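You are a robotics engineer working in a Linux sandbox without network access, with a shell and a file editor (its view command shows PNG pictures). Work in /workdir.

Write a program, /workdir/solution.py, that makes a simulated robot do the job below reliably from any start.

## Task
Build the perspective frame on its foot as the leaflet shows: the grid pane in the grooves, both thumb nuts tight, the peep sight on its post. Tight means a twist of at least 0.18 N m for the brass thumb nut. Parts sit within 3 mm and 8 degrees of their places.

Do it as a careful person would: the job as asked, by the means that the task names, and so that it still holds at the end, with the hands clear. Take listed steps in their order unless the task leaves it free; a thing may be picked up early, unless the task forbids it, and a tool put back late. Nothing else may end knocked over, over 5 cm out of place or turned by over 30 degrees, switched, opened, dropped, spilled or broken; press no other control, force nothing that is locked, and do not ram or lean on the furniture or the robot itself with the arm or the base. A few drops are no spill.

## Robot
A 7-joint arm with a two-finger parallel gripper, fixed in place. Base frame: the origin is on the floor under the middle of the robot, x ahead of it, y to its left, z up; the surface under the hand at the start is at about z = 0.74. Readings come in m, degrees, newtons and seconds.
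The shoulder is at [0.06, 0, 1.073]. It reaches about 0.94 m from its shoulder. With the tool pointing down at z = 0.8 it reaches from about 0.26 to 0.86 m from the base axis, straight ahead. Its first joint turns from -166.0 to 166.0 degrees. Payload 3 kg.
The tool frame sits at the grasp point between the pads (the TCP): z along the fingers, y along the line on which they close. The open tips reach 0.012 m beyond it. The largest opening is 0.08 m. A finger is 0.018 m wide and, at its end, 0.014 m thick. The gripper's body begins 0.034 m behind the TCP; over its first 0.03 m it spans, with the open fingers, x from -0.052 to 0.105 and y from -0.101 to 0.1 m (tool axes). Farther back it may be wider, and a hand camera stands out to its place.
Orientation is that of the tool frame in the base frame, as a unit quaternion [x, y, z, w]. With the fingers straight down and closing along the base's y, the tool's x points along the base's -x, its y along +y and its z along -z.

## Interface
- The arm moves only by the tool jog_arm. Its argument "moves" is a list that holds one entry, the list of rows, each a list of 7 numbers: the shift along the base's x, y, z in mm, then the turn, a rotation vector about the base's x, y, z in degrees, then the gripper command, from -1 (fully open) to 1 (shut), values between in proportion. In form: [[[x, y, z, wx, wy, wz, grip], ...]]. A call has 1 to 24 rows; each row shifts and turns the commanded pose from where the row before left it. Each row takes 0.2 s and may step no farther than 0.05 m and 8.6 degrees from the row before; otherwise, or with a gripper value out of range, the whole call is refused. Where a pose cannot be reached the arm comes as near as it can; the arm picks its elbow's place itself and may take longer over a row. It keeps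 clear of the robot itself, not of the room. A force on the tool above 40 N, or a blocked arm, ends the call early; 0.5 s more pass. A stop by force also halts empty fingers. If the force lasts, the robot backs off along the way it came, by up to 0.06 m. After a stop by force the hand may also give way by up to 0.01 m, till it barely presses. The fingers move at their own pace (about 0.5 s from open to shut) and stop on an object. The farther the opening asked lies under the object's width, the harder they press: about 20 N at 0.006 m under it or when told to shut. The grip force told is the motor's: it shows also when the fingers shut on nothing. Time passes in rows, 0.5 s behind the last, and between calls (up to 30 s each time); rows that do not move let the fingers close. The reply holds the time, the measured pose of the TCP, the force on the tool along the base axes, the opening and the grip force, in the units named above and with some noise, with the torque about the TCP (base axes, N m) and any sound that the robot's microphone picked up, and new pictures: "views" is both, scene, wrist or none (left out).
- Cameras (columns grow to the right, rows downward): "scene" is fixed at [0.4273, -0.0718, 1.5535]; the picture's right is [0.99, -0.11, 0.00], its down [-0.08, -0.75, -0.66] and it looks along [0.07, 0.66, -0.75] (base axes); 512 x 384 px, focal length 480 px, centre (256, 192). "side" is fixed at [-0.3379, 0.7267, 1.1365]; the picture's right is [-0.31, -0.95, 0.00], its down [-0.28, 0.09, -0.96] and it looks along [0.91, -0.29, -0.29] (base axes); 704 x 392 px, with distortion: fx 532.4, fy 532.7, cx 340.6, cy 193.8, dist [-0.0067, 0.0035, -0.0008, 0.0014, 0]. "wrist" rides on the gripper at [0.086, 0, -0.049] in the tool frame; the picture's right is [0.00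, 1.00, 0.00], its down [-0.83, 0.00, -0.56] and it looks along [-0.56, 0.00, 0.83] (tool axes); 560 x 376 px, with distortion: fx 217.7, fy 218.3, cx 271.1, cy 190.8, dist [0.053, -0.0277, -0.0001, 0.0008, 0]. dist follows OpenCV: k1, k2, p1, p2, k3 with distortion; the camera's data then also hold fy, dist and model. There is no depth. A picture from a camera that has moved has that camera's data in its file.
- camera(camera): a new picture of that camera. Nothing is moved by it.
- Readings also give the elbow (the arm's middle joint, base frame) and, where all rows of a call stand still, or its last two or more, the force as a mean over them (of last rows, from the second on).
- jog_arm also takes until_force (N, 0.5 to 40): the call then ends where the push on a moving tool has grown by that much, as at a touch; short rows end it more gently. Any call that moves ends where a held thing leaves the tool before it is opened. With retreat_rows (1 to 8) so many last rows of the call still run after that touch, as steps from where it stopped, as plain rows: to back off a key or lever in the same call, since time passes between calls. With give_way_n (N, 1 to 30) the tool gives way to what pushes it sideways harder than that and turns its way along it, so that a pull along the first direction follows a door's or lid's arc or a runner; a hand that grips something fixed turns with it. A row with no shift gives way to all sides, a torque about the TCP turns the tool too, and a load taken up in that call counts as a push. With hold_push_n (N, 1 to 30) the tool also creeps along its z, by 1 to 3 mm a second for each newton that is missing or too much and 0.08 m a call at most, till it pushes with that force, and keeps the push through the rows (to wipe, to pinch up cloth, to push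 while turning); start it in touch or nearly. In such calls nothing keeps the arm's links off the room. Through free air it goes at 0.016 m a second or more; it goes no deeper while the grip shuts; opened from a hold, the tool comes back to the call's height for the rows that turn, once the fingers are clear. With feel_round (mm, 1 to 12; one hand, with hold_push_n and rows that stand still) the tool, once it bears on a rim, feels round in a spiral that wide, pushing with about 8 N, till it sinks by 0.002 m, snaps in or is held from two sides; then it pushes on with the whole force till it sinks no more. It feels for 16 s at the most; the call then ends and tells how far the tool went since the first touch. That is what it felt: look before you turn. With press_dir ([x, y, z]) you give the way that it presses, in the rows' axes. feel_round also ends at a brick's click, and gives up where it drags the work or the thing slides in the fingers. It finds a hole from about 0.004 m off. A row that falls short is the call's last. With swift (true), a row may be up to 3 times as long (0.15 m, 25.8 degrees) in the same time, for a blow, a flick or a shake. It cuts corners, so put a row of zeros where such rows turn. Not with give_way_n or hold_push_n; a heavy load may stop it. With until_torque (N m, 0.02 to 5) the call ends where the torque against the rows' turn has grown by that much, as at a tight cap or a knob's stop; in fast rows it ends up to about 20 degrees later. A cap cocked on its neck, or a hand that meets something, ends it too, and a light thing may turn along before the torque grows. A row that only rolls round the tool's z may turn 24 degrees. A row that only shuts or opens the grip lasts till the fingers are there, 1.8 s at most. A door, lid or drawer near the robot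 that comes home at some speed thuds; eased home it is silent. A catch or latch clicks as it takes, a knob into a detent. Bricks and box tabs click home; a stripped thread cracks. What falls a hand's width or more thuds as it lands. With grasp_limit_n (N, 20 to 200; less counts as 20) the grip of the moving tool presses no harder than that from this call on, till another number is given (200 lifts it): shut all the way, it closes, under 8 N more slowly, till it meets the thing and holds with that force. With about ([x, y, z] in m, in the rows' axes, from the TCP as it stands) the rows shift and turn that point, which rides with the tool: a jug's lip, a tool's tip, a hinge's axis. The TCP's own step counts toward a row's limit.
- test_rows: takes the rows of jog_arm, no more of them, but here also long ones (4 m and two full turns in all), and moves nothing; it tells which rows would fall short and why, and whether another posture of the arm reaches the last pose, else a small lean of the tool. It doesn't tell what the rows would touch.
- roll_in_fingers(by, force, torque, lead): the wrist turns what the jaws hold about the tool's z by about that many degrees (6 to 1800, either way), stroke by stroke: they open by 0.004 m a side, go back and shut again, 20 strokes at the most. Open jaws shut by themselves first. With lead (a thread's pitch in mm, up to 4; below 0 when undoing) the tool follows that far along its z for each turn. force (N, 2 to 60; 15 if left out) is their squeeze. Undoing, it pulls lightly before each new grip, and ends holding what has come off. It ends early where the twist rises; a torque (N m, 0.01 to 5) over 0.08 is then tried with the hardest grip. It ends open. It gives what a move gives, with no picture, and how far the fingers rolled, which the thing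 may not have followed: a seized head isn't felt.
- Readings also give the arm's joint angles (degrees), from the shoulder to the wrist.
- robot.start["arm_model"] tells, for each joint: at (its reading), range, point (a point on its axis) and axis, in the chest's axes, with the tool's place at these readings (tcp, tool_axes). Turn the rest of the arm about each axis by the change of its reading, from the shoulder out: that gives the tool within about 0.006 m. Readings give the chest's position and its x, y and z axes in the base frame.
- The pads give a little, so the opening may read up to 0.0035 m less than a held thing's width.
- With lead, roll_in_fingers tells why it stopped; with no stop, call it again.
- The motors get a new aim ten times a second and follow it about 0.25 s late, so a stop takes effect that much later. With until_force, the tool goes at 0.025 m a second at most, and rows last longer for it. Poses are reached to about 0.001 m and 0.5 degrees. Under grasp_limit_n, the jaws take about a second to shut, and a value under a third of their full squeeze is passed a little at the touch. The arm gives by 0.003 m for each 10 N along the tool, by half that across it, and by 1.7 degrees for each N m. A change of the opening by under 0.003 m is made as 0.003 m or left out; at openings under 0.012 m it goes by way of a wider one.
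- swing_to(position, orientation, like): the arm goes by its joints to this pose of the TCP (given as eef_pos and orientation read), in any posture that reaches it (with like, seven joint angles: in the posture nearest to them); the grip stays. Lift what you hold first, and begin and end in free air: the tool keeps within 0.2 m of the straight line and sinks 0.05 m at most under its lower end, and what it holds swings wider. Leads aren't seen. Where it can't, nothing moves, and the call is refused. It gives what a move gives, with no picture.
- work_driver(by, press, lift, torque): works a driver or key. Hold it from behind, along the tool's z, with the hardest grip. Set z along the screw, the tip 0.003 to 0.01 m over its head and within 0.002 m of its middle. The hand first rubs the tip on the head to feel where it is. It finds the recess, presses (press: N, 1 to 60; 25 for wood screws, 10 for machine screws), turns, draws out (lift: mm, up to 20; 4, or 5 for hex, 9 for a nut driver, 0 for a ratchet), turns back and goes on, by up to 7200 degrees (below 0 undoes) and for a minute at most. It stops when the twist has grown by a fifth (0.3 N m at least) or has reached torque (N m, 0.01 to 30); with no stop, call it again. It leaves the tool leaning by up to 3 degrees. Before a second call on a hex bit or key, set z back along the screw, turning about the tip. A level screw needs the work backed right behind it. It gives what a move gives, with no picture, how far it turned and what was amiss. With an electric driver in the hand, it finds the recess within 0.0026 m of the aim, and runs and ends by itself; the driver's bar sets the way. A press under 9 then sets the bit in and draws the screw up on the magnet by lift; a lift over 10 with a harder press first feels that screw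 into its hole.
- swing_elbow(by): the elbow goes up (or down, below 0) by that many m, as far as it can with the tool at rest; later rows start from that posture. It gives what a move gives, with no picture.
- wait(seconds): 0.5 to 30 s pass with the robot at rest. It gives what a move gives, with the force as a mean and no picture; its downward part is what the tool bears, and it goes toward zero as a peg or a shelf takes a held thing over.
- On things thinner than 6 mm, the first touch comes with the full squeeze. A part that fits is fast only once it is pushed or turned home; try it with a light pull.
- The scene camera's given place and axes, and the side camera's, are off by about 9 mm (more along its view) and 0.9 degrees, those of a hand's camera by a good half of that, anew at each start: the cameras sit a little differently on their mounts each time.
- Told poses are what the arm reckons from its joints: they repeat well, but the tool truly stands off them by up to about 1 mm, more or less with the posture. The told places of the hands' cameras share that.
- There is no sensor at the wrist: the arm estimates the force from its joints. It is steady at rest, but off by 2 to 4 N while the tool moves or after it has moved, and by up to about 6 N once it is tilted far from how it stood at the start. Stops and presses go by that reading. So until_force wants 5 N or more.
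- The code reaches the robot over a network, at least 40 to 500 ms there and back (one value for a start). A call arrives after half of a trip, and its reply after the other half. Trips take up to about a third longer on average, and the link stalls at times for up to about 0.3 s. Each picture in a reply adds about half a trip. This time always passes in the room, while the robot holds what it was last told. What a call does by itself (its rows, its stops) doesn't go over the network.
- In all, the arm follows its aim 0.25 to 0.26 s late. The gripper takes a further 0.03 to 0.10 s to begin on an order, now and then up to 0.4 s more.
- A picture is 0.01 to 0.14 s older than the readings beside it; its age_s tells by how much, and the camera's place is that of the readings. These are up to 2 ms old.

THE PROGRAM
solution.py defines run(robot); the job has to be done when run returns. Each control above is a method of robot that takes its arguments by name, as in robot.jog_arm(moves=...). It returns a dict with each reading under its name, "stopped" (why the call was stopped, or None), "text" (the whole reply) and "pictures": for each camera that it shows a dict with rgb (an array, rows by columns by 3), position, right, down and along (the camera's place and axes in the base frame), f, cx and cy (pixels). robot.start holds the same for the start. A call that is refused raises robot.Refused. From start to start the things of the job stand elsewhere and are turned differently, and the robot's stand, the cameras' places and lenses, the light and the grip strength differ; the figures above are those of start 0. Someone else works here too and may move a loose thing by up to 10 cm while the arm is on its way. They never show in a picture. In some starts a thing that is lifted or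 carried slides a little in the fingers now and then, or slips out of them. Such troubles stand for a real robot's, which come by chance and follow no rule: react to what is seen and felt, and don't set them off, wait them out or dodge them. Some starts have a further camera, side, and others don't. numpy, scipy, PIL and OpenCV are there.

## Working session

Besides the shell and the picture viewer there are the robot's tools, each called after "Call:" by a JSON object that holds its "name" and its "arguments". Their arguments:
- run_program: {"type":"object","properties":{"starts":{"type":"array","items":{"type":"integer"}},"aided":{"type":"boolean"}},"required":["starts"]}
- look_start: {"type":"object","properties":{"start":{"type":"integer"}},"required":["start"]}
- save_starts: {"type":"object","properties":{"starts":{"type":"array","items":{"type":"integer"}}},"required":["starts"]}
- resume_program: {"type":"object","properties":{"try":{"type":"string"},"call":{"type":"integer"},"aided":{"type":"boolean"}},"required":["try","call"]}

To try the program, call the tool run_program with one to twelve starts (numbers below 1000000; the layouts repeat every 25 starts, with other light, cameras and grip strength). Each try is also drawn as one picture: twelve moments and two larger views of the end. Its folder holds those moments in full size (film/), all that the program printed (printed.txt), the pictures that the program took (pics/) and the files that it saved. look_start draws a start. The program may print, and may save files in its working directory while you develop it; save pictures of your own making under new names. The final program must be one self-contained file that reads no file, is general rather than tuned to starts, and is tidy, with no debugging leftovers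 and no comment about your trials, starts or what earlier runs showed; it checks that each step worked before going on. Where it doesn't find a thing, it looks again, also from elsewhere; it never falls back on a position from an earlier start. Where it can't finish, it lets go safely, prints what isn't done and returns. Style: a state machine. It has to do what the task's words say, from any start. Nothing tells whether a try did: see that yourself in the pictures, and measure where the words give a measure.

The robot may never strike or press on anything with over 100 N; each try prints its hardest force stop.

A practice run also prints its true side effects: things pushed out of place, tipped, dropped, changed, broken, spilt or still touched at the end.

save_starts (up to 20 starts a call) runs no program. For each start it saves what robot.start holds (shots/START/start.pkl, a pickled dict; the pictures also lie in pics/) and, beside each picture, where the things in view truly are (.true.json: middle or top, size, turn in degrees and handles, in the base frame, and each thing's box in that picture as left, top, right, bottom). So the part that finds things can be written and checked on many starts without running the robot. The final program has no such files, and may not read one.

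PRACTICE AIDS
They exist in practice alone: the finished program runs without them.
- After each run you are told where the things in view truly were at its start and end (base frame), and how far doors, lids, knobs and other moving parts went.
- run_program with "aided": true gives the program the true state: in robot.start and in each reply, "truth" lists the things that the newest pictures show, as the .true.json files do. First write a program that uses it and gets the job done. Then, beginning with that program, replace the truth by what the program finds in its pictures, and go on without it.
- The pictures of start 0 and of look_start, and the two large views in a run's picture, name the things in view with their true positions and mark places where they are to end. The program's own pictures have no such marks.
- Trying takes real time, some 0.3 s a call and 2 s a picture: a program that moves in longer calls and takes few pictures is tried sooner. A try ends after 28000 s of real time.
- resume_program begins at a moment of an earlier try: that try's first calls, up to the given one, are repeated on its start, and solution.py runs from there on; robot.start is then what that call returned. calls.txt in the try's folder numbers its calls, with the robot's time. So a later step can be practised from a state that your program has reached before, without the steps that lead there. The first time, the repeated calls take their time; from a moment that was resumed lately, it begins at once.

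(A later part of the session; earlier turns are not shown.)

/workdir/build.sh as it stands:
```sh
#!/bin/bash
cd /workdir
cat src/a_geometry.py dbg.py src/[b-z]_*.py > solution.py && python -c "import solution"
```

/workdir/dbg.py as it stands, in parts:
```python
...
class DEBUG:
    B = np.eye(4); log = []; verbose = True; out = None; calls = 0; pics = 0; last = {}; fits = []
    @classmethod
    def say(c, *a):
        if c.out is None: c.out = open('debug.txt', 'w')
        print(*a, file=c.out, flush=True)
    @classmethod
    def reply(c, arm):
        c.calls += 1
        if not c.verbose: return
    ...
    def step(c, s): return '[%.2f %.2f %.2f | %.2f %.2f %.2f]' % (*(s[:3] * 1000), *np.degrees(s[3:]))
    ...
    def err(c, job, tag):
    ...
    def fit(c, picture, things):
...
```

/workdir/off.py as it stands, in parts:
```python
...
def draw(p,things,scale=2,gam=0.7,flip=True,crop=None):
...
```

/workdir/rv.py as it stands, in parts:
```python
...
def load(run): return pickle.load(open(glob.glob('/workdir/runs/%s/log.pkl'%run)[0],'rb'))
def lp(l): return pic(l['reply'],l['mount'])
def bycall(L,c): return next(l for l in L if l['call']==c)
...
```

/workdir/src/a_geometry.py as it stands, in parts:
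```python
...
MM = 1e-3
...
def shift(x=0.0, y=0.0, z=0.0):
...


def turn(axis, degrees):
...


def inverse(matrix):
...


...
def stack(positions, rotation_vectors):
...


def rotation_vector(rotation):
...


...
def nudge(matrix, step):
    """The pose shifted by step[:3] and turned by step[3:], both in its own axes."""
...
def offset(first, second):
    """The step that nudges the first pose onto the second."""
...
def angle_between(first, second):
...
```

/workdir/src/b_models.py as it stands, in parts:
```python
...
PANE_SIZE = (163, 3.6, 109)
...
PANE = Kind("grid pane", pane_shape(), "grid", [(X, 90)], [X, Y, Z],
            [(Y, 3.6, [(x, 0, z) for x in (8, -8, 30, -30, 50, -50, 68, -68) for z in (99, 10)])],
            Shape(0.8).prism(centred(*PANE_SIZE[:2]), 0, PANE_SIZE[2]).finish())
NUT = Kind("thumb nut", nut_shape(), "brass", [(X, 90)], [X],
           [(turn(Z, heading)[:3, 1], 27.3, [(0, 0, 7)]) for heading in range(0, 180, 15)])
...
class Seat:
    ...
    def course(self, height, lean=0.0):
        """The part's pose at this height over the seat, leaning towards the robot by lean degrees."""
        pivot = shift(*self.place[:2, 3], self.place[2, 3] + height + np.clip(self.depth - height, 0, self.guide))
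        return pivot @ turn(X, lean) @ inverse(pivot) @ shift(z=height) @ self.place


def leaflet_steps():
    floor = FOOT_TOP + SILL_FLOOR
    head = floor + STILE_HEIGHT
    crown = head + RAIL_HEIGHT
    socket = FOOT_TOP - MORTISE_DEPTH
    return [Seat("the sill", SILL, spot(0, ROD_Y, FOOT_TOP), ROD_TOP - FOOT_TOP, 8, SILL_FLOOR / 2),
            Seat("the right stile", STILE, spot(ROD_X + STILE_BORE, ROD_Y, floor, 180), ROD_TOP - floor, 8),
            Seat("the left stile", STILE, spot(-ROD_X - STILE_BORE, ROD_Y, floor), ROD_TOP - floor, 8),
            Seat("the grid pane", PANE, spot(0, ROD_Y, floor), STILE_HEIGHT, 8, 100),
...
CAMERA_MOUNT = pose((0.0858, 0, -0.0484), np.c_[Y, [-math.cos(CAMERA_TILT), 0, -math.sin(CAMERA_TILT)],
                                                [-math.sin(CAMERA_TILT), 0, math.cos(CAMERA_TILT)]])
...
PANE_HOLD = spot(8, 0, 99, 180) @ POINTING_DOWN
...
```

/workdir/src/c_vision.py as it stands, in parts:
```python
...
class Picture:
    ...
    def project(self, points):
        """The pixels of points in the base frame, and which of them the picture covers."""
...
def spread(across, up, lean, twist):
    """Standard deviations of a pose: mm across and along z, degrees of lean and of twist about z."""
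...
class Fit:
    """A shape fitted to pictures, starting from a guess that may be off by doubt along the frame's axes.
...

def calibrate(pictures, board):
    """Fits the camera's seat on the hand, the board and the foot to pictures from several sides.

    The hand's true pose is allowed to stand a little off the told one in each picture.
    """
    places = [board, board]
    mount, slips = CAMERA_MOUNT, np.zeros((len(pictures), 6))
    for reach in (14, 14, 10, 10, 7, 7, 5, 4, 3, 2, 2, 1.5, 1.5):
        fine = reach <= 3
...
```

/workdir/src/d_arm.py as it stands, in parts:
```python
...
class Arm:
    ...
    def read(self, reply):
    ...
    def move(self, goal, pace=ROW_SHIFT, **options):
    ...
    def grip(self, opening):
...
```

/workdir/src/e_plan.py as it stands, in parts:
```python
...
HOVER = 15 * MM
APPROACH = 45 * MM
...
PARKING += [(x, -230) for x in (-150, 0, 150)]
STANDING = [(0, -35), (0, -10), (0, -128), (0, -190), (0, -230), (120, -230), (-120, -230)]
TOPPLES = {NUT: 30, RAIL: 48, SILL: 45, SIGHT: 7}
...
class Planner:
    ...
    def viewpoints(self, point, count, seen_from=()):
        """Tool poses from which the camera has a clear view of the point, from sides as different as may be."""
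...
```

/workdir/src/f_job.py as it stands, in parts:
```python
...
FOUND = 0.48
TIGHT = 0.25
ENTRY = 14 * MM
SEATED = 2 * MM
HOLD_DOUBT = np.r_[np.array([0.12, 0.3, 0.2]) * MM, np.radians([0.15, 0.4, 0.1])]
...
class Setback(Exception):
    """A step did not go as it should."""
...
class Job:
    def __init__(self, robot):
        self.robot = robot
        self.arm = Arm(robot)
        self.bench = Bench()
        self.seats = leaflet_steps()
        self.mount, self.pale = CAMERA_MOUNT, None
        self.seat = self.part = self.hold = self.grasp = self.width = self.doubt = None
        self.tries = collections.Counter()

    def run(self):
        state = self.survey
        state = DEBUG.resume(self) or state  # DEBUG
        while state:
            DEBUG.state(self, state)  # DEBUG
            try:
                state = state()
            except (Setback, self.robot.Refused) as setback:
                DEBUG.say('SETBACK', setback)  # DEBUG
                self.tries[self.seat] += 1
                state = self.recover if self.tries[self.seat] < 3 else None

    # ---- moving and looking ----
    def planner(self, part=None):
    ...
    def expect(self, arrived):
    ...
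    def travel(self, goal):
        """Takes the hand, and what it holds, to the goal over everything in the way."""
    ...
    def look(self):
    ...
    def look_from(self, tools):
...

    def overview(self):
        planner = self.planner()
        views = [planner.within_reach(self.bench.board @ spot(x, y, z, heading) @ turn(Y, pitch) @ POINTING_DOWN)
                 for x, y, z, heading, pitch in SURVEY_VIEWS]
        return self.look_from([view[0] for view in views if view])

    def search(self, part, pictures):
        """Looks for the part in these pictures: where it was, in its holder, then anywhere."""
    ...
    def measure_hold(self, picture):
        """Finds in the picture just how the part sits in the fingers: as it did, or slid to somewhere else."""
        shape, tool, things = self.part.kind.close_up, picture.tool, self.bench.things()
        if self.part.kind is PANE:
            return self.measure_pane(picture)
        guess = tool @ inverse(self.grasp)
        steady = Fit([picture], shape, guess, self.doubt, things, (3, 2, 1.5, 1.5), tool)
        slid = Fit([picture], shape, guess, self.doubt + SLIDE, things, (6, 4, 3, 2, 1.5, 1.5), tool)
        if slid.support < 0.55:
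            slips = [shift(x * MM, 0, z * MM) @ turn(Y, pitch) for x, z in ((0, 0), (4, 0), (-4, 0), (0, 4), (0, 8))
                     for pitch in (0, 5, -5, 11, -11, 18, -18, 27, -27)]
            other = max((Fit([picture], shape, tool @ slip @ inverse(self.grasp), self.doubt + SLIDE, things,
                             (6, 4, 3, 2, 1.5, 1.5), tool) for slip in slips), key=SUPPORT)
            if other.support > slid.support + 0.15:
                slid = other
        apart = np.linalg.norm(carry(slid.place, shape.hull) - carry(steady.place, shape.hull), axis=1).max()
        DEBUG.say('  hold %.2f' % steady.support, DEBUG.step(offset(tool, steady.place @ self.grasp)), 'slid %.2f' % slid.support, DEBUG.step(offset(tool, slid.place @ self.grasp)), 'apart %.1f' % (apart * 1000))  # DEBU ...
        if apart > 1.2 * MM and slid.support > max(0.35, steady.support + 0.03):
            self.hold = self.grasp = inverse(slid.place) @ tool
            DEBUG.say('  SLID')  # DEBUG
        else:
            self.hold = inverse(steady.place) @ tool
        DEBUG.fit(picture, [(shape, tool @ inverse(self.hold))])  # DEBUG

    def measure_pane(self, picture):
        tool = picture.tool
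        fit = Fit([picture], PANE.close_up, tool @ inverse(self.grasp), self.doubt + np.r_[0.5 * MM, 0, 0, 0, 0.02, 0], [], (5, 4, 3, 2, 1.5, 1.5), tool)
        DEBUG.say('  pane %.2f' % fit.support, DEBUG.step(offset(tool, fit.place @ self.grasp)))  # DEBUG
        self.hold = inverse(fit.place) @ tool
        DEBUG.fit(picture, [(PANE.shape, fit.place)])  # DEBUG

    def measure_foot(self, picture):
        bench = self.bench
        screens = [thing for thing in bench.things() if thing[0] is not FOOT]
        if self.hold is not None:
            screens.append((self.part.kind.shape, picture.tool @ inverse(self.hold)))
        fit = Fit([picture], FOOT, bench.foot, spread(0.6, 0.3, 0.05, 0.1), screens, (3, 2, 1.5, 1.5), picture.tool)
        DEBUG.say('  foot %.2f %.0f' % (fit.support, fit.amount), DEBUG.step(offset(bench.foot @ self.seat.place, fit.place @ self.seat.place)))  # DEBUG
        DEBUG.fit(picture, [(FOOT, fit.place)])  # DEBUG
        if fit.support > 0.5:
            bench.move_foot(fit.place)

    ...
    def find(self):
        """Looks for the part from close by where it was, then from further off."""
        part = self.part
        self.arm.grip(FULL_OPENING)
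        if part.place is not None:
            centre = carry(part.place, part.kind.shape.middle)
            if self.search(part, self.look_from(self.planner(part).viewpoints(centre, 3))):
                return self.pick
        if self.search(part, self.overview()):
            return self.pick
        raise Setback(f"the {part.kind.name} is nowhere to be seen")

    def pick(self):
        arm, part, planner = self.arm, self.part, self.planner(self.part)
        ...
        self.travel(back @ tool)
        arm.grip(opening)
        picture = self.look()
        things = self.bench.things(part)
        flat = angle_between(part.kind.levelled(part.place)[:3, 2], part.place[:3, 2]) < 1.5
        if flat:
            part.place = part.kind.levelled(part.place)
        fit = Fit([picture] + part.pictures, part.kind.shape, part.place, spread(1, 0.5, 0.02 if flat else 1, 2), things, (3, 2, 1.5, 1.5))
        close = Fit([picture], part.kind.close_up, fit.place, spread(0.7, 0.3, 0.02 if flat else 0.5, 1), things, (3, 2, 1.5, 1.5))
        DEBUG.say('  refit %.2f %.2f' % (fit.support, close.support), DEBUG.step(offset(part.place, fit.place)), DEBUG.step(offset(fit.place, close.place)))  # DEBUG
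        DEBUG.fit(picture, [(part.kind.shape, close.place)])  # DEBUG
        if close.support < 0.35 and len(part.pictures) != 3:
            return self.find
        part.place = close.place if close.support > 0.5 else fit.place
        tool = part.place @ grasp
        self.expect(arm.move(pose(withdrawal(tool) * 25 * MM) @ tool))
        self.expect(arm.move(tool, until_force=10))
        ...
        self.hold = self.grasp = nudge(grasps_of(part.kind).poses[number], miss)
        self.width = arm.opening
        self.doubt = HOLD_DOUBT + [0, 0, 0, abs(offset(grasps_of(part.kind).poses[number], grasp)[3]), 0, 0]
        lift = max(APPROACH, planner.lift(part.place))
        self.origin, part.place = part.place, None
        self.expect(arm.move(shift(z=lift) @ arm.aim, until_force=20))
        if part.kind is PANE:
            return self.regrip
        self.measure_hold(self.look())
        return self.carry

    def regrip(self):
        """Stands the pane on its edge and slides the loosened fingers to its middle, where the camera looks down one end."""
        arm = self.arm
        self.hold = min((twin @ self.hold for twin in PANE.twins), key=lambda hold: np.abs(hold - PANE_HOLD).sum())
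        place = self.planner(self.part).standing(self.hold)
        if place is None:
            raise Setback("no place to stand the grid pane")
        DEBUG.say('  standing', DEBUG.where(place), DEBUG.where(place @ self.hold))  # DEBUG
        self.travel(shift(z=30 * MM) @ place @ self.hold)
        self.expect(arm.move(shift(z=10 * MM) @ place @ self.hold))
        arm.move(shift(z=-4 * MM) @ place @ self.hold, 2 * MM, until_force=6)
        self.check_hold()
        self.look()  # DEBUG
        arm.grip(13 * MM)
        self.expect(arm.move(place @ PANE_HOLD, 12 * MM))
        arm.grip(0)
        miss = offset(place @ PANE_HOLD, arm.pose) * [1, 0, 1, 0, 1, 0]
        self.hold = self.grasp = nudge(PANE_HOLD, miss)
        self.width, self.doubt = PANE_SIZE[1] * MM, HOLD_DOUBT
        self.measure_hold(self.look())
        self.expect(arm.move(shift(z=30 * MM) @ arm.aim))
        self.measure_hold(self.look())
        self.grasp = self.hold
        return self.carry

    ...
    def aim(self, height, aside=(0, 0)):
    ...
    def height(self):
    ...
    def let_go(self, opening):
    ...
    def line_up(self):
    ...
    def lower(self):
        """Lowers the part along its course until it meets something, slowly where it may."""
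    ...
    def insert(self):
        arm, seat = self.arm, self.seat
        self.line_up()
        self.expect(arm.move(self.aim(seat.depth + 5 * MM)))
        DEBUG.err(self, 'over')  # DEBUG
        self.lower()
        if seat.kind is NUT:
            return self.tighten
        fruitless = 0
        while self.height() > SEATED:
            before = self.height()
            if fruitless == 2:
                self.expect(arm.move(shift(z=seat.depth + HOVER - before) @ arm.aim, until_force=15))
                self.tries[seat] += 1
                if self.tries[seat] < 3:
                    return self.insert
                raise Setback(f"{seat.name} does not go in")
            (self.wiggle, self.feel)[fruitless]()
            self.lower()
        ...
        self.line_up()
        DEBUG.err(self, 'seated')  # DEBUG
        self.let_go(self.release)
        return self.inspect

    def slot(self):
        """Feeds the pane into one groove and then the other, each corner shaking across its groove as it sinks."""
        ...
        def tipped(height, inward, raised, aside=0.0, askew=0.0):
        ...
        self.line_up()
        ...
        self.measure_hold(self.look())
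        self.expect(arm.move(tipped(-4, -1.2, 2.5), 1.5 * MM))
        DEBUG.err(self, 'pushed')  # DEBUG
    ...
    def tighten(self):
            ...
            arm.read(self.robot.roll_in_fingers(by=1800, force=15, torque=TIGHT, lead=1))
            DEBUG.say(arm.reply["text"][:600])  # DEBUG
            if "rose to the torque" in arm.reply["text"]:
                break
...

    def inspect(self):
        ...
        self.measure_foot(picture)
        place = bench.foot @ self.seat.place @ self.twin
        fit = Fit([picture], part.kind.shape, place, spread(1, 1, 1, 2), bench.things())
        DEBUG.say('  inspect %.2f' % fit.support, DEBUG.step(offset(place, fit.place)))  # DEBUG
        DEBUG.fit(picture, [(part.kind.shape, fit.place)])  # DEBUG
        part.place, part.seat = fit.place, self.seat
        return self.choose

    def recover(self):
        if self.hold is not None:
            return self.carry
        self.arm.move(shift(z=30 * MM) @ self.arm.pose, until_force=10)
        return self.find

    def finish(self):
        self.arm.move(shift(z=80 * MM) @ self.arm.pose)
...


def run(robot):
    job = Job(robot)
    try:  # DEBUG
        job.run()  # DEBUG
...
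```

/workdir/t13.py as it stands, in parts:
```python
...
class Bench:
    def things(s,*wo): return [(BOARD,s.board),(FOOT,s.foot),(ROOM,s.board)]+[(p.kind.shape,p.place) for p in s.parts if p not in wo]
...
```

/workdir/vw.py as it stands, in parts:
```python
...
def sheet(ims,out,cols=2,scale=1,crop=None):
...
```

View /workdir/v/a.png

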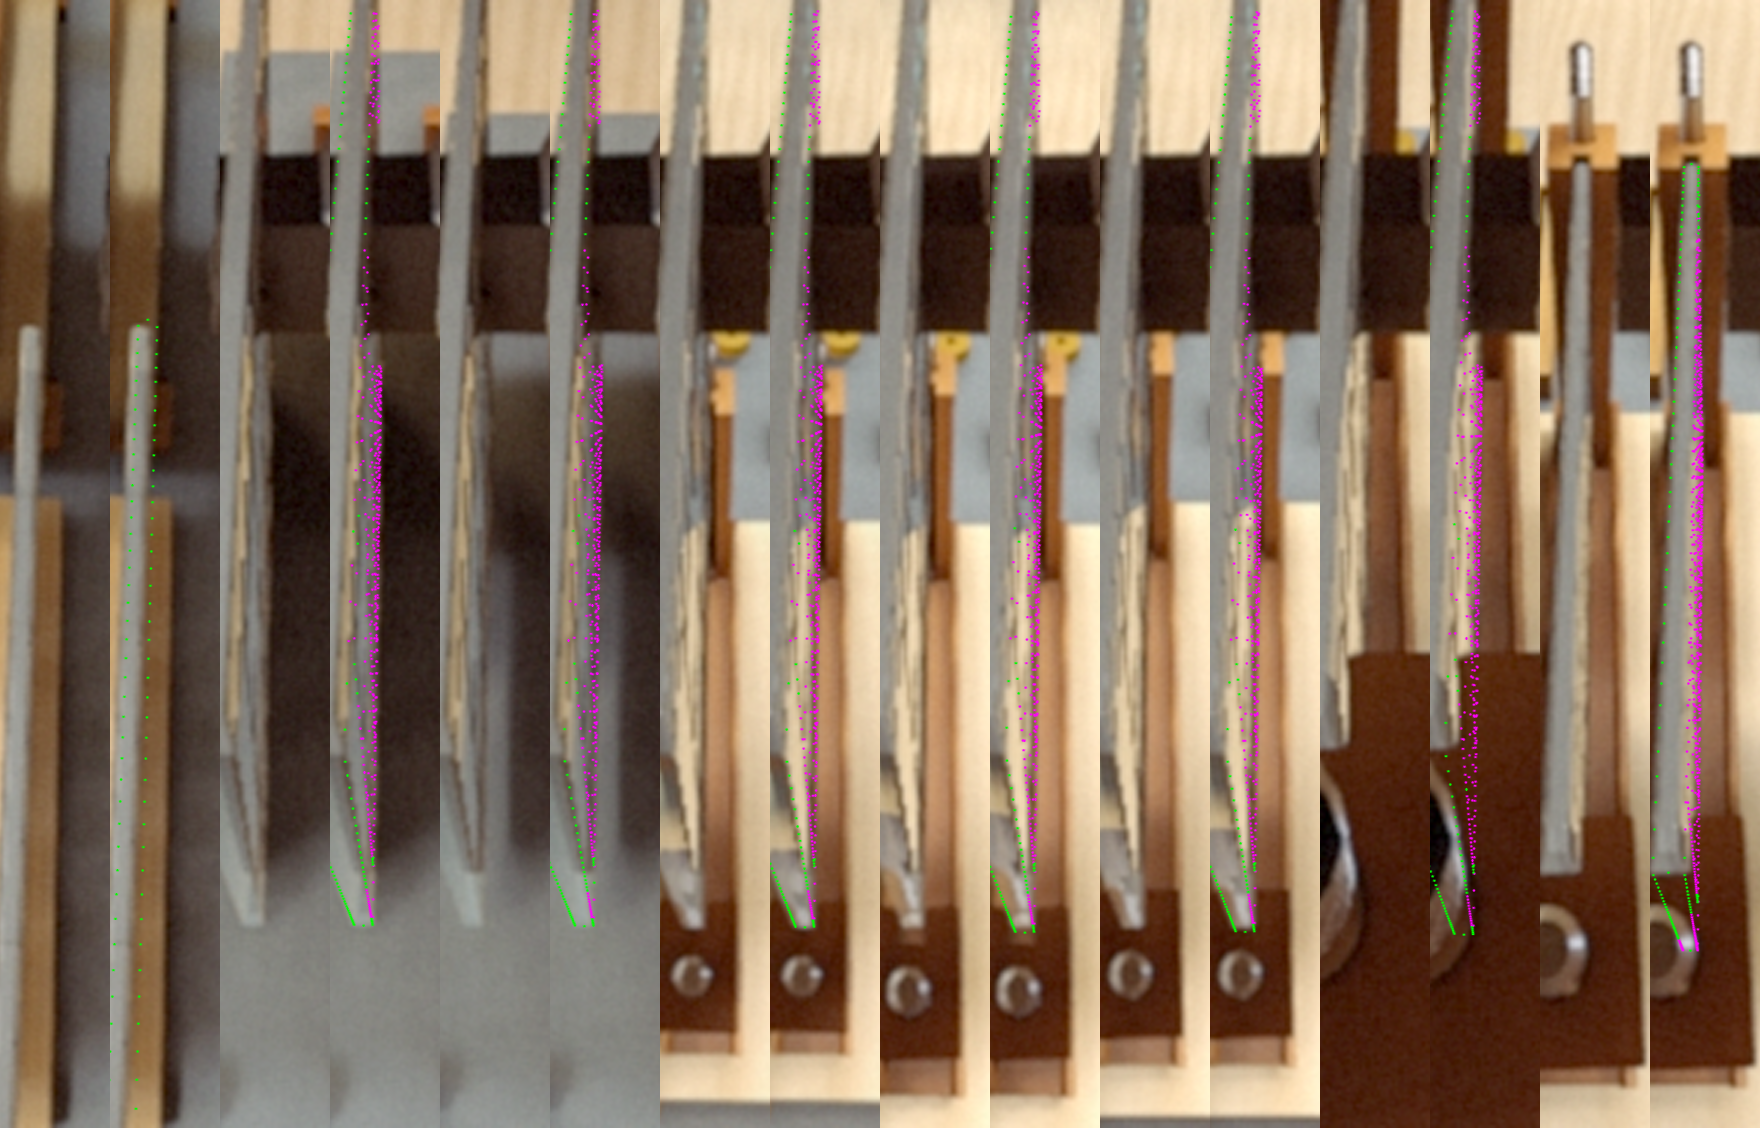

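```bash
cd /workdir && python - <<'E'
from rv import *
L=load('017_start19'); ims=[]
for f in (0,1):
  for c in (115,117,120,123,126,129):
    l=bycall(L,c); p=lp(l)
    im=draw(p,[(PANE.close_up,T) for n,T in l['fits'] if n=='grid pane' and f],4)
    ims.append(im[880:1360, 1130-130:1130+130])
sheet(ims,'v/a.png',6)
print(DEBUG.step(offset(CAMERA_MOUNT,l['mount'])))
E
```

```text
[-4.29 0.76 -0.16 | -0.11 0.27 -0.30]
```

View /workdir/v/a.png

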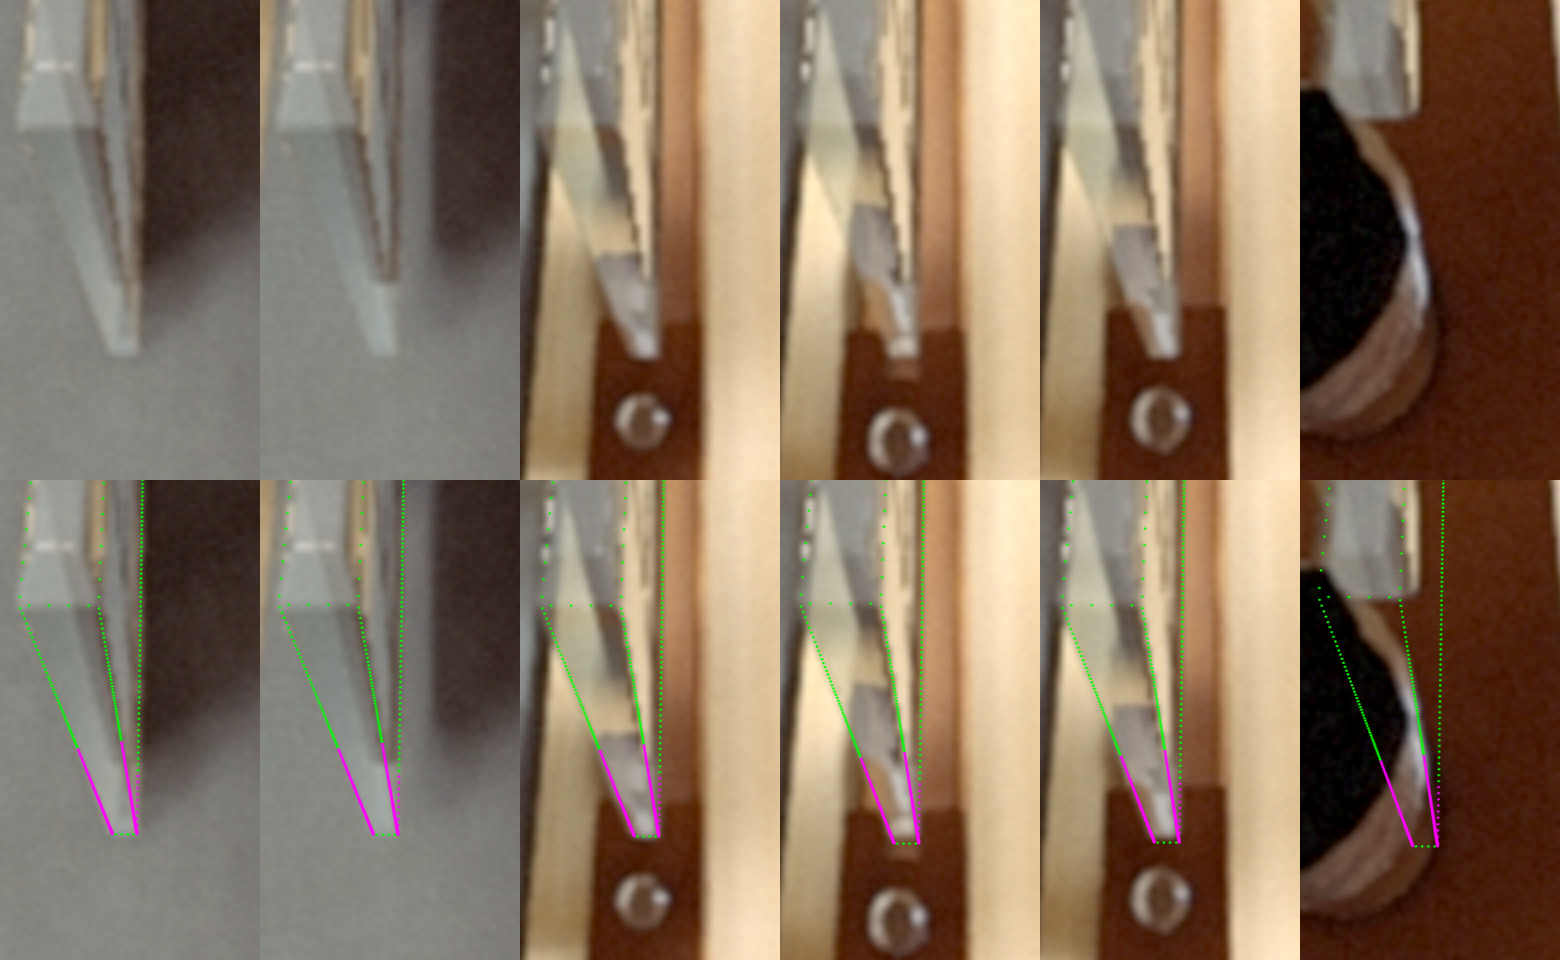

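```bash
cd /workdir && cat > ed.py <<'E'
def sub(f,a,b):
    f='/workdir/src/'+[x for x in __import__('os').listdir('/workdir/src') if x.startswith(f)][0]
    s=open(f).read(); assert s.count(a)==1,(f,s.count(a),a); open(f,'w').write(s.replace(a,b))
def cut(f,a,b,new=''):
    """replace from a up to (not including) b"""
    f='/workdir/src/'+[x for x in __import__('os').listdir('/workdir/src') if x.startswith(f)][0]
    s=open(f).read(); assert s.count(a)==1,(f,s.count(a),a); i=s.index(a); j=s.index(b,i+1); open(f,'w').write(s[:i]+new+s[j:])
E
python - <<'E'
from ed import *
sub('c','''def calibrate(pictures, board):''','''def pane_shift(picture, place):
    """How far the pane stands along its length from this place, judged by both corners of the end under the camera."""
    shifts = np.arange(-25, 25, 0.1)
    steepness = np.linalg.norm(cv2.Sobel(picture.tone, -1, 0, 1, scale=0.25), axis=2) / (picture.tone.mean(2) + 20)
    merit = -np.abs(shifts) / 100
    for level in (0, PANE_SIZE[2]):
        corners = np.stack(np.meshgrid(PANE_SIZE[0] / 2 + shifts, np.linspace(-1, 1, 5), level), -1)[:, :, 0]
        pixels, covered = picture.project(carry(place, corners * MM))
        contrast = (cv2.remap(steepness, pixels.astype(np.float32), None, cv2.INTER_LINEAR) * covered).mean(0)
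        merit += np.tanh(contrast / 0.12)
        DEBUG.curves.append(contrast)  # DEBUG
    return shifts[merit.argmax()] * MM


def calibrate(pictures, board):''')
sub('f','''        if self.part.kind is PANE:
            return self.measure_pane(picture)
''','')
cut('f','    def measure_pane(','    def measure_foot(')
sub('f','''        if apart > 1.2 * MM and''','''        if apart > (6 if self.part.kind is PANE else 1.2) * MM and''')
sub('f','''        if slid.support < 0.55:''','''        if slid.support < 0.55 or self.part.kind is PANE:''')
sub('f','''            if other.support > slid.support + 0.15:''','''            DEBUG.say('  other %.2f' % other.support, DEBUG.step(offset(tool, other.place @ self.grasp)))  # DEBUG
            if other.support > slid.support + 0.15:''')
cut('f','        miss = offset(place @ PANE_HOLD, arm.pose)','''        return self.carry

    def carry''','''        self.hold = nudge(PANE_HOLD, offset(place @ PANE_HOLD, arm.pose) * [1, 0, 1, 0, 1, 0])
        self.width, self.doubt = PANE_SIZE[1] * MM, HOLD_DOUBT * [1, 1, 1, 1, 0.1, 1]
        picture = self.look()
        along = pane_shift(picture, picture.tool @ inverse(self.hold))
        DEBUG.say('  along %.2f' % (along * 1000))  # DEBUG
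        self.hold = self.grasp = shift(x=-along) @ self.hold
        DEBUG.fit(picture, [(PANE.shape, picture.tool @ inverse(self.hold))])  # DEBUG
        self.expect(arm.move(shift(z=30 * MM) @ arm.aim))
        if abs(along) > 4 * MM:
            return self.regrip
''')
sub('f','''        self.look()  # DEBUG
        arm.grip(13 * MM)''','''        arm.grip(13 * MM)''')
cut('f','''        self.measure_hold(self.look())
        self.expect(arm.move(tipped(-4, -1.2''','''        self.expect(arm.move(tipped(-4, -1.2''')
cut('f','''        self.measure_hold(self.look())
        corners =''','''        self.line_up()
        DEBUG.err(self, 'seated')''','''        entered = self.grasp
        arm.move(self.aim(seat.depth - 14 * MM), 3 * MM, until_force=6)
        self.measure_hold(self.look())
        DEBUG.err(self, 'entered')  # DEBUG
        if self.grasp is entered and self.height() < seat.depth - 10 * MM:
            self.lower()
        if self.height() > 8 * MM:
            self.expect(arm.move(shift(z=seat.depth + 2 * HOVER - self.height()) @ arm.aim))
            raise Setback("the grid pane does not go into its grooves")
''')
sub('f','''        self.line_up()
        DEBUG.err(self, 'seated')  # DEBUG
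        self.let_go(self.release)
        return self.inspect

    def tighten''','''        self.let_go(self.release)
        return self.inspect

    def tighten''')
sub('f','''        if self.hold is not None:
            return self.carry
        self.arm.move''','''        if self.hold is not None:
            return self.regrip if self.part.kind is PANE else self.carry
        self.arm.move''')
sub('f','''close = Fit([picture], part.kind.close_up, fit.place, spread(0.7, 0.3, 0.02 if flat else 0.5, 1), things, (3, 2, 1.5, 1.5))''','''close = Fit([picture], part.kind.close_up, fit.place, spread(0.7, 0.3, 0.02 if flat else 0.5, 1), things, (5, 4, 3, 2, 1.5, 1.5))''')
sub('e','STANDING = [(0, -35), (0, -10), (0, -128),','STANDING = [(0, -128), (0, -142), (0, -35),')
E
sed -i 's/last = {}; fits = \[\]/last = {}; fits = []; curves = []/' dbg.py
python - <<'E'
from rv import *
L=load('017_start19')
for c in (115,117,120,123,126):
    l=bycall(L,c); p=lp(l); DEBUG.curves=[]
    print(c,pane_shift(p,p.tool@inverse(l['hold']))*1000)
    for cv in DEBUG.curves:
        pk=[i for i in range(1,len(cv)-1) if cv[i]>cv[i-1] and cv[i]>=cv[i+1] and cv[i]>0.03]; print('   ',[(round(i*.1-25,1),round(float(cv[i]),2)) for i in pk if abs(i-250)<100])
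E
```

```text
115 -0.3999999999996504
    [(-9.7, 0.25), (-5.9, 0.1), (-2.8, 0.18), (-0.7, 0.4), (4.0, 0.03), (4.6, 0.05), (8.4, 0.05)]
    [(-8.2, 0.05), (-6.7, 0.06), (-4.8, 0.03), (-4.3, 0.03), (-3.4, 0.19), (-2.9, 0.25), (-2.0, 0.05), (-1.3, 0.03), (-0.4, 0.38), (0.3, 0.05), (0.7, 0.05), (1.2, 0.04), (1.9, 0.05), (2.5, 0.04), (2.9, 0.03), (3.3, 0.03), (3.8, 0.03), (4.5, 0.04), (5.4, 0.04), (5.9, 0.03), (7.3, 0.03), (7.5, 0.03), (9.4, 0.03)]
117 3.552713678800501e-13
    [(-9.5, 0.59), (-5.2, 0.06), (-2.6, 0.04), (0.0, 0.31), (2.4, 0.04), (4.4, 0.03), (5.4, 0.05)]
    [(-7.8, 0.05), (-6.9, 0.03), (-6.3, 0.05), (-4.8, 0.04), (-3.8, 0.04), (-3.0, 0.21), (-2.6, 0.26), (-1.3, 0.03), (0.0, 0.36), (0.9, 0.05), (1.3, 0.04), (2.5, 0.04), (3.1, 0.03), (5.1, 0.03)]
120 0.10000000000035669
    [(-9.0, 0.27), (-5.8, 0.24), (-3.1, 0.39), (0.4, 1.62), (2.9, 0.05), (4.8, 0.94), (6.7, 0.42), (8.1, 0.19), (9.8, 0.1)]
    [(-9.6, 0.03), (-8.0, 0.04), (-6.9, 0.03), (-5.0, 0.06), (-4.1, 0.1), (-3.3, 0.06), (-2.2, 0.16), (-1.2, 0.11), (-0.7, 0.13), (0.1, 0.2), (1.0, 0.09), (2.0, 0.14), (3.8, 0.11), (5.3, 0.19), (6.5, 0.05), (7.6, 0.06), (8.2, 0.06), (8.9, 0.06), (9.6, 0.07)]
123 3.552713678800501e-13
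    [(-9.2, 0.34), (-5.5, 0.14), (-3.4, 0.28), (-2.3, 0.39), (0.2, 1.16), (2.7, 0.62), (6.5, 0.76), (8.1, 0.44)]
    [(-9.4, 0.05), (-8.0, 0.05), (-7.1, 0.04), (-5.2, 0.07), (-4.0, 0.07), (-2.4, 0.15), (-1.8, 0.09), (-1.5, 0.09), (-1.1, 0.08), (0.0, 0.24), (1.1, 0.2), (1.7, 0.19), (3.3, 0.15), (5.8, 0.16), (8.1, 0.2), (8.9, 0.08), (9.2, 0.08)]
126 0.10000000000035669
    [(-6.4, 0.35), (-3.3, 0.14), (-0.7, 1.64), (1.3, 0.05), (3.2, 0.56), (4.7, 0.26), (6.5, 0.16), (8.4, 0.22)]
    [(-8.7, 0.04), (-8.0, 0.04), (-5.2, 0.06), (-4.1, 0.07), (-3.3, 0.05), (-2.3, 0.14), (-0.8, 0.11), (-0.5, 0.11), (0.1, 0.21), (2.3, 0.12), (3.0, 0.11), (4.2, 0.17), (5.0, 0.15), (5.7, 0.15), (6.6, 0.06), (7.3, 0.15), (8.0, 0.03), (8.6, 0.04), (8.9, 0.05), (9.2, 0.04), (9.6, 0.09)]
```

```bash
cd /workdir && python - <<'E'
from ed import *
sub('c','merit += np.tanh(contrast / 0.12)','merit += np.sqrt(np.minimum(contrast, 0.5))')
sub('b','''        return pivot @ turn(X, lean) @ inverse(pivot) @ shift(z=height) @ self.place
''','''        return pivot @ turn(X, lean) @ inverse(pivot) @ shift(z=height) @ self.place

    def holds(self, place, reach=2.5 * MM, rise=2.5 * MM):
        """Whether a part at this place (in the foot's axes) is in the seat, or no more than rise above it."""
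        middle = self.kind.shape.middle
        way = carry(place, middle) - carry(self.place, middle)
        turns = [inverse(self.place @ twin) @ place for twin in self.kind.twins]
        angle = min(angle_between(off[:3, 2], Z) if self.kind is NUT else math.degrees(np.linalg.norm(rotation_vector(off)))
                    for off in turns)
        return np.linalg.norm(way[:2]) < reach and -reach < way[2] < rise and angle < 7
''')
sub('f','''                state = self.recover if self.tries[self.seat] < 3 else None
''','''                self.trouble = str(setback)
                state = self.recover if self.tries[self.seat] < TRIES else None if self.giving_up else self.give_up
''')
sub('f','''        self.tries = collections.Counter()
''','''        self.tries = collections.Counter()
        self.trouble, self.giving_up = "", False
''')
sub('f','TIGHT = 0.25\n','TIGHT = 0.25\nTRIES = 6\n')
sub('f','''                self.tries[seat] += 1
                if self.tries[seat] < 3:
                    return self.insert
''','')
sub('f','''        if part.place is not None:
            centre = carry(part.place, part.kind.shape.middle)
            if self.search(part, self.look_from(self.planner(part).viewpoints(centre, 3))):
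                return self.pick
        if self.search(part, self.overview()):
            return self.pick
        raise Setback(f"the {part.kind.name} is nowhere to be seen")
''','''        if part.place is not None:
            self.search(part, self.look_at(part))
        if part.place is None and not self.search(part, self.overview()):
            raise Setback(f"the {part.kind.name} is nowhere to be seen")
        if self.seat.holds(inverse(self.bench.foot) @ part.place):
            part.seat = self.seat
            return self.choose
        return self.pick
''')
sub('f','''    def overview(self):''','''    def look_at(self, part):
        return self.look_from(self.planner().viewpoints(carry(part.place, part.kind.shape.middle), 3))

    def overview(self):''')
sub('f','''            DEBUG.say(arm.reply["text"][:600])  # DEBUG
''','''            DEBUG.say('  rolled', [x for x in arm.reply["text"].split(chr(10)) if x.startswith(('fingers', 'strokes', 'stopped', 'sound'))], 'z %.1f' % ((arm.pose - self.bench.foot @ self.seat.place @ self.twin @ self.grasp)[2, 3] * 1000))  # DEBUG
''')
cut('f','''        place = bench.foot @ self.seat.place @ self.twin
        fit = Fit''','''    def recover''','''        place = bench.foot @ self.seat.place @ self.twin
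        fit = Fit([picture], part.kind.close_up, place, spread(1, 1, 1, 2), bench.things())
        DEBUG.say('  inspect %.2f %.0f' % (fit.support, fit.amount), DEBUG.step(offset(place, fit.place)))  # DEBUG
        DEBUG.fit(picture, [(part.kind.shape, fit.place)])  # DEBUG
        part.place = fit.place
        if fit.support < 0.45 or not self.seat.holds(inverse(bench.foot) @ fit.place):
            return self.find
        part.seat = self.seat
        return self.choose

''')
cut('f','''    def finish(self):''','''

def run(robot)''','''    def give_up(self):
        """Sets down what the hand holds, clears away and tells what is left undone."""
        self.giving_up = True
        done = [part.seat for part in self.bench.parts]
        print(f"Stopped because {self.trouble}. Not in place:", ", ".join(seat.name for seat in self.seats if seat not in done))
        if self.hold is not None:
            self.travel(shift(z=APPROACH) @ self.origin @ self.hold)
            self.arm.move(self.origin @ self.hold, until_force=6)
            self.let_go(self.width + 12 * MM)
        return self.finish

    def finish(self):
        self.arm.move(shift(z=80 * MM) @ self.arm.pose)
        return None
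''')
E
./build.sh; (python t13.py 109 112 113 116 120 124 > /tmp/t13.txt 2>&1 &)
```

```text
(no output)
```

Call:
{"name": "run_program", "arguments": {"starts": [50,51,53,56,57,58,61,71], "aided": true}}

```text
start 50: the program ran to its end; ended at 773 s after 243 calls; force stops 6, the hardest at 42 N; side effects: none; picture: runs/018_start50/film.png
truly, at the start (base frame, m): lipped sill middle [0.378, 0.675, 0.761], turned 45.0 degrees; head rail middle [0.332, 0.721, 0.758], turned 45.0 degrees; grooved stile middle [0.249, 0.734, 0.807], turned -45.0 degrees; grooved stile middle [0.32, 0.804, 0.807], turned -45.0 degrees; grid pane middle [0.732, 0.449, 0.81], turned -45.0 degrees; sight post middle [0.64, 0.414, 0.791], turned -45.0 degrees; peep sight middle [0.418, 0.343, 0.746], turned 133.0 degrees; brass thumb nut middle [0.668, 0.352, 0.759], turned 158.0 degrees; brass thumb nut middle [0.656, 0.281, 0.759], turned 149.0 degrees
truly, at the end (base frame, m): lipped sill middle [0.54, 0.597, 0.785], turned 135.0 degrees; head rail middle [0.54, 0.598, 0.904], turned 135.0 degrees; grooved stile middle [0.602, 0.536, 0.843], turned 135.0 degrees; grooved stile middle [0.478, 0.659, 0.843], turned -44.0 degrees; grid pane middle [0.54, 0.598, 0.842], turned 135.0 degrees; sight post middle [0.675, 0.427, 0.765], turned -79.0 degrees; peep sight middle [0.418, 0.343, 0.746], turned 133.0 degrees; brass thumb nut middle [0.476, 0.661, 0.917], turned 19.0 degrees; brass thumb nut middle [0.604, 0.534, 0.917], turned -5.0 degrees; frame foot middle [0.498, 0.555, 0.835], turned -45.0 degrees; frame parts board middle [0.499, 0.555, 0.757], turned -45.0 degrees; perspective frame leaflet middle [0.691, 0.748, 0.873], turned -45.0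 degrees
Stopped because the hand was stopped: stopped in row 2: the force on the tool passed its limit at 40 N (the readings are from after the stop); the commanded pose is now the measured one. Not in place: the post, the peep sight

start 51: the program ran to its end; ended at 810 s after 266 calls; force stops 0; side effects: none; picture: runs/018_start51/film.png
truly, at the start (base frame, m): lipped sill middle [0.378, 0.691, 0.761], turned -148.0 degrees; head rail middle [0.162, 0.715, 0.746], turned -135.0 degrees; grooved stile middle [0.249, 0.734, 0.807], turned -45.0 degrees; grooved stile middle [0.32, 0.804, 0.807], turned -45.0 degrees; grid pane middle [0.732, 0.449, 0.81], turned -45.0 degrees; sight post middle [0.64, 0.414, 0.791], turned -45.0 degrees; peep sight middle [0.747, 0.333, 0.774], turned -68.0 degrees; brass thumb nut middle [0.595, 0.323, 0.759], turned 22.0 degrees; brass thumb nut middle [0.664, 0.227, 0.753], turned -24.0 degrees; frame foot middle [0.499, 0.555, 0.835], turned -45.0 degrees; frame parts board middle [0.499, 0.555, 0.757], turned -45.0 degrees
truly, at the end (base frame, m): lipped sill middle [0.54, 0.597, 0.785], turned -45.0 degrees; head rail middle [0.54, 0.598, 0.904], turned 135.0 degrees; grooved stile middle [0.602, 0.536, 0.843], turned 135.0 degrees; grooved stile middle [0.478, 0.659, 0.843], turned -45.0 degrees; grid pane middle [0.54, 0.597, 0.842], turned -45.0 degrees; sight post middle [0.45, 0.507, 0.797], turned 135.0 degrees; peep sight middle [0.45, 0.507, 0.844], turned -45.0 degrees; brass thumb nut middle [0.604, 0.534, 0.917], turned 88.0 degrees; brass thumb nut middle [0.477, 0.661, 0.917], turned -34.0 degrees; frame foot middle [0.498, 0.555, 0.835], turned -45.0 degrees; frame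 parts board middle [0.499, 0.555, 0.757], turned -45.0 degrees; perspective frame leaflet middle [0.675, 0.76, 0.873], turned -45.0 degrees

start 53: the program ran to its end; ended at 586 s after 215 calls; force stops 0; side effects: none; picture: runs/018_start53/film.png
truly, at the start (base frame, m): lipped sill middle [0.449, 0.605, 0.761], turned 45.0 degrees; head rail middle [0.403, 0.651, 0.758], turned 45.0 degrees; grooved stile middle [0.32, 0.663, 0.807], turned -45.0 degrees; grooved stile middle [0.391, 0.734, 0.807], turned -45.0 degrees; grid pane middle [0.803, 0.378, 0.81], turned -45.0 degrees; sight post middle [0.711, 0.343, 0.791], turned -45.0 degrees; peep sight middle [0.551, 0.303, 0.774], turned -32.0 degrees; brass thumb nut middle [0.746, 0.167, 0.75], turned -168.0 degrees; brass thumb nut middle [0.635, 0.305, 0.759], turned -47.0 degrees
truly, at the end (base frame, m): lipped sill middle [0.612, 0.528, 0.785], turned -45.0 degrees; head rail middle [0.613, 0.527, 0.904], turned 135.0 degrees; grooved stile middle [0.674, 0.465, 0.843], turned 135.0 degrees; grooved stile middle [0.55, 0.589, 0.843], turned -46.0 degrees; grid pane middle [0.613, 0.527, 0.842], turned -45.0 degrees; sight post middle [0.711, 0.343, 0.791], turned -45.0 degrees; peep sight middle [0.551, 0.303, 0.774], turned -32.0 degrees; brass thumb nut middle [0.747, 0.167, 0.749], turned -167.0 degrees; brass thumb nut middle [0.676, 0.463, 0.917], turned -135.0 degrees; frame foot middle [0.57, 0.485, 0.835], turned -45.0 degrees; frame parts board middle [0.569, 0.484, 0.757], turned -45.0 degrees
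Stopped because no way to grasp the thumb nut. Not in place: the left thumb nut, the post, the peep sight

start 56: the program ran to its end; ended at 674 s after 218 calls; force stops 0; side effects: none; picture: runs/018_start56/film.png
truly, at the start (base frame, m): lipped sill middle [0.449, 0.605, 0.761], turned 45.0 degrees; head rail middle [0.403, 0.651, 0.758], turned 45.0 degrees; grooved stile middle [0.32, 0.663, 0.807], turned -45.0 degrees; grooved stile middle [0.391, 0.734, 0.807], turned -45.0 degrees; grid pane middle [0.803, 0.378, 0.81], turned -45.0 degrees; sight post middle [0.711, 0.343, 0.791], turned -45.0 degrees; peep sight middle [0.738, 0.192, 0.774], turned -85.0 degrees; brass thumb nut middle [0.763, 0.235, 0.759], turned -175.0 degrees; brass thumb nut middle [0.55, 0.318, 0.759], turned -22.0 degrees
truly, at the end (base frame, m): lipped sill middle [0.611, 0.527, 0.785], turned -45.0 degrees; head rail middle [0.611, 0.526, 0.904], turned 135.0 degrees; grooved stile middle [0.673, 0.465, 0.843], turned 135.0 degrees; grooved stile middle [0.549, 0.588, 0.843], turned -45.0 degrees; grid pane middle [0.611, 0.526, 0.842], turned -45.0 degrees; sight post middle [0.52, 0.436, 0.797], turned -45.0 degrees; peep sight middle [0.52, 0.436, 0.844], turned 135.0 degrees; brass thumb nut middle [0.547, 0.59, 0.917], turned 153.0 degrees; brass thumb nut middle [0.675, 0.463, 0.917], turned -129.0 degrees; frame foot middle [0.568, 0.484, 0.835], turned -45.0 degrees; frame parts board middle [0.569, 0.484, 0.757], turned -45.0 degrees; perspective frame leaflet middle [0.749, 0.684, 0.873], turned -45.0 degrees

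start 57: the program ran to its end; ended at 638 s after 339 calls; force stops 0; side effects: none; picture: runs/018_start57/film.png
truly, at the start (base frame, m): lipped sill middle [0.343, 0.711, 0.761], turned 45.0 degrees; head rail middle [0.31, 0.785, 0.758], turned 57.0 degrees; grooved stile middle [0.214, 0.769, 0.807], turned -45.0 degrees; grooved stile middle [0.285, 0.84, 0.807], turned -45.0 degrees; grid pane middle [0.696, 0.484, 0.81], turned -45.0 degrees; sight post middle [0.605, 0.449, 0.791], turned -45.0 degrees; peep sight middle [0.544, 0.323, 0.774], turned -84.0 degrees; brass thumb nut middle [0.611, 0.287, 0.759], turned -66.0 degrees; brass thumb nut middle [0.475, 0.338, 0.753], turned -50.0 degrees
truly, at the end (base frame, m): lipped sill middle [0.505, 0.633, 0.785], turned 135.0 degrees; head rail middle [0.506, 0.633, 0.904], turned 135.0 degrees; grooved stile middle [0.567, 0.571, 0.843], turned 134.0 degrees; grooved stile middle [0.443, 0.695, 0.843], turned -45.0 degrees; grid pane middle [0.505, 0.634, 0.842], turned 135.0 degrees; sight post middle [0.605, 0.449, 0.791], turned -45.0 degrees; peep sight middle [0.544, 0.323, 0.774], turned -84.0 degrees; brass thumb nut middle [0.611, 0.287, 0.759], turned -66.0 degrees; brass thumb nut middle [0.365, 0.621, 0.783], turned -48.0 degrees; frame foot middle [0.463, 0.59, 0.835], turned -45.0 degrees; frame parts board middle [0.463, 0.59, 0.757], turned -45.0 degrees; perspective frame leaflet middle [0.654, 0.789, 0.873], turned -45.0 degrees
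Stopped because no way to grasp the thumb nut. Not in place: the right thumb nut, the left thumb nut, the post, the peep sight

start 58: the program ran to its end; ended at 388 s after 201 calls; force stops 0; side effects: none; picture: runs/018_start58/film.png
truly, at the start (base frame, m): lipped sill middle [0.449, 0.605, 0.761], turned 45.0 degrees; head rail middle [0.508, 0.77, 0.758], turned 43.0 degrees; grooved stile middle [0.32, 0.663, 0.807], turned -45.0 degrees; grooved stile middle [0.391, 0.734, 0.807], turned -45.0 degrees; grid pane middle [0.803, 0.378, 0.81], turned -45.0 degrees; sight post middle [0.711, 0.343, 0.791], turned -45.0 degrees; peep sight middle [0.618, 0.293, 0.774], turned 45.0 degrees; brass thumb nut middle [0.512, 0.344, 0.759], turned -41.0 degrees; brass thumb nut middle [0.629, 0.217, 0.759], turned 80.0 degrees
truly, at the end (base frame, m): lipped sill middle [0.611, 0.527, 0.785], turned 135.0 degrees; head rail middle [0.508, 0.77, 0.758], turned 43.0 degrees; grooved stile middle [0.673, 0.465, 0.843], turned 134.0 degrees; grooved stile middle [0.55, 0.588, 0.843], turned -44.0 degrees; grid pane middle [0.494, 0.423, 0.778], turned -45.0 degrees; sight post middle [0.711, 0.343, 0.791], turned -45.0 degrees; peep sight middle [0.618, 0.293, 0.774], turned 45.0 degrees; brass thumb nut middle [0.512, 0.344, 0.759], turned -41.0 degrees; brass thumb nut middle [0.629, 0.217, 0.759], turned 80.0 degrees; frame foot middle [0.569, 0.484, 0.835], turned -45.0 degrees; frame parts board middle [0.569, 0.484, 0.757], turned -45.0 degrees; perspective frame leaflet middle [0.756, 0.672, 0.873], turned -45.0 degrees
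Stopped because the grid pane is nowhere to be seen. Not in place: the grid pane, the head rail, the right thumb nut, the left thumb nut, the post, the peep sight

start 61: the program ran to its end; ended at 558 s after 294 calls; force stops 0; side effects: none; picture: runs/018_start61/film.png
truly, at the start (base frame, m): lipped sill middle [0.378, 0.675, 0.761], turned 45.0 degrees; head rail middle [0.242, 0.573, 0.754], turned 145.0 degrees; grooved stile middle [0.249, 0.734, 0.807], turned -45.0 degrees; grooved stile middle [0.32, 0.804, 0.807], turned -45.0 degrees; grid pane middle [0.732, 0.449, 0.81], turned -45.0 degrees; sight post middle [0.64, 0.414, 0.791], turned -45.0 degrees; peep sight middle [0.672, 0.378, 0.774], turned -145.0 degrees; brass thumb nut middle [0.538, 0.309, 0.759], turned 175.0 degrees; brass thumb nut middle [0.445, 0.376, 0.752], turned 160.0 degrees
truly, at the end (base frame, m): lipped sill middle [0.542, 0.597, 0.785], turned 135.0 degrees; head rail middle [0.484, 0.625, 0.872], turned 39.0 degrees; grooved stile middle [0.603, 0.535, 0.843], turned 135.0 degrees; grooved stile middle [0.48, 0.66, 0.843], turned -46.0 degrees; grid pane middle [0.541, 0.598, 0.842], turned -45.0 degrees; sight post middle [0.64, 0.414, 0.791], turned -45.0 degrees; peep sight middle [0.672, 0.378, 0.774], turned -145.0 degrees; brass thumb nut middle [0.538, 0.309, 0.759], turned 175.0 degrees; brass thumb nut middle [0.445, 0.376, 0.752], turned 161.0 degrees; frame foot middle [0.499, 0.555, 0.835], turned -45.0 degrees; frame parts board middle [0.499, 0.555, 0.757], turned -45.0 degrees; perspective frame leaflet middle [0.686, 0.742, 0.873], turned -45.0 degrees
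Stopped because the head rail is nowhere to be seen. Not in place: the head rail, the right thumb nut, the left thumb nut, the post, the peep sight

start 71: the program ran to its end; ended at 372 s after 207 calls; force stops 0; side effects: none; picture: runs/018_start71/film.png
truly, at the start (base frame, m): lipped sill middle [0.378, 0.675, 0.761], turned 45.0 degrees; head rail middle [0.259, 0.669, 0.758], turned -144.0 degrees; grooved stile middle [0.249, 0.734, 0.807], turned -45.0 degrees; grooved stile middle [0.32, 0.804, 0.807], turned -45.0 degrees; grid pane middle [0.732, 0.449, 0.81], turned -45.0 degrees; sight post middle [0.64, 0.414, 0.791], turned -45.0 degrees; peep sight middle [0.419, 0.366, 0.754], turned 57.0 degrees; brass thumb nut middle [0.758, 0.288, 0.747], turned -63.0 degrees; brass thumb nut middle [0.7, 0.263, 0.752], turned -108.0 degrees
truly, at the end (base frame, m): lipped sill middle [0.541, 0.598, 0.785], turned -45.0 degrees; head rail middle [0.259, 0.669, 0.758], turned -144.0 degrees; grooved stile middle [0.603, 0.536, 0.843], turned 135.0 degrees; grooved stile middle [0.479, 0.659, 0.843], turned -45.0 degrees; grid pane middle [0.441, 0.495, 0.778], turned 135.0 degrees; sight post middle [0.64, 0.414, 0.791], turned -45.0 degrees; peep sight middle [0.419, 0.366, 0.754], turned 57.0 degrees; brass thumb nut middle [0.758, 0.288, 0.747], turned -63.0 degrees; brass thumb nut middle [0.7, 0.263, 0.752], turned -108.0 degrees; frame foot middle [0.499, 0.555, 0.835], turned -45.0 degrees; frame parts board middle [0.499, 0.555, 0.757], turned -45.0 degrees; perspective frame leaflet middle [0.686, 0.742, 0.873], turned -45.0 degrees
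Stopped because the grid pane is nowhere to be seen. Not in place: the grid pane, the head rail, the right thumb nut, the left thumb nut, the post, the peep sight
```

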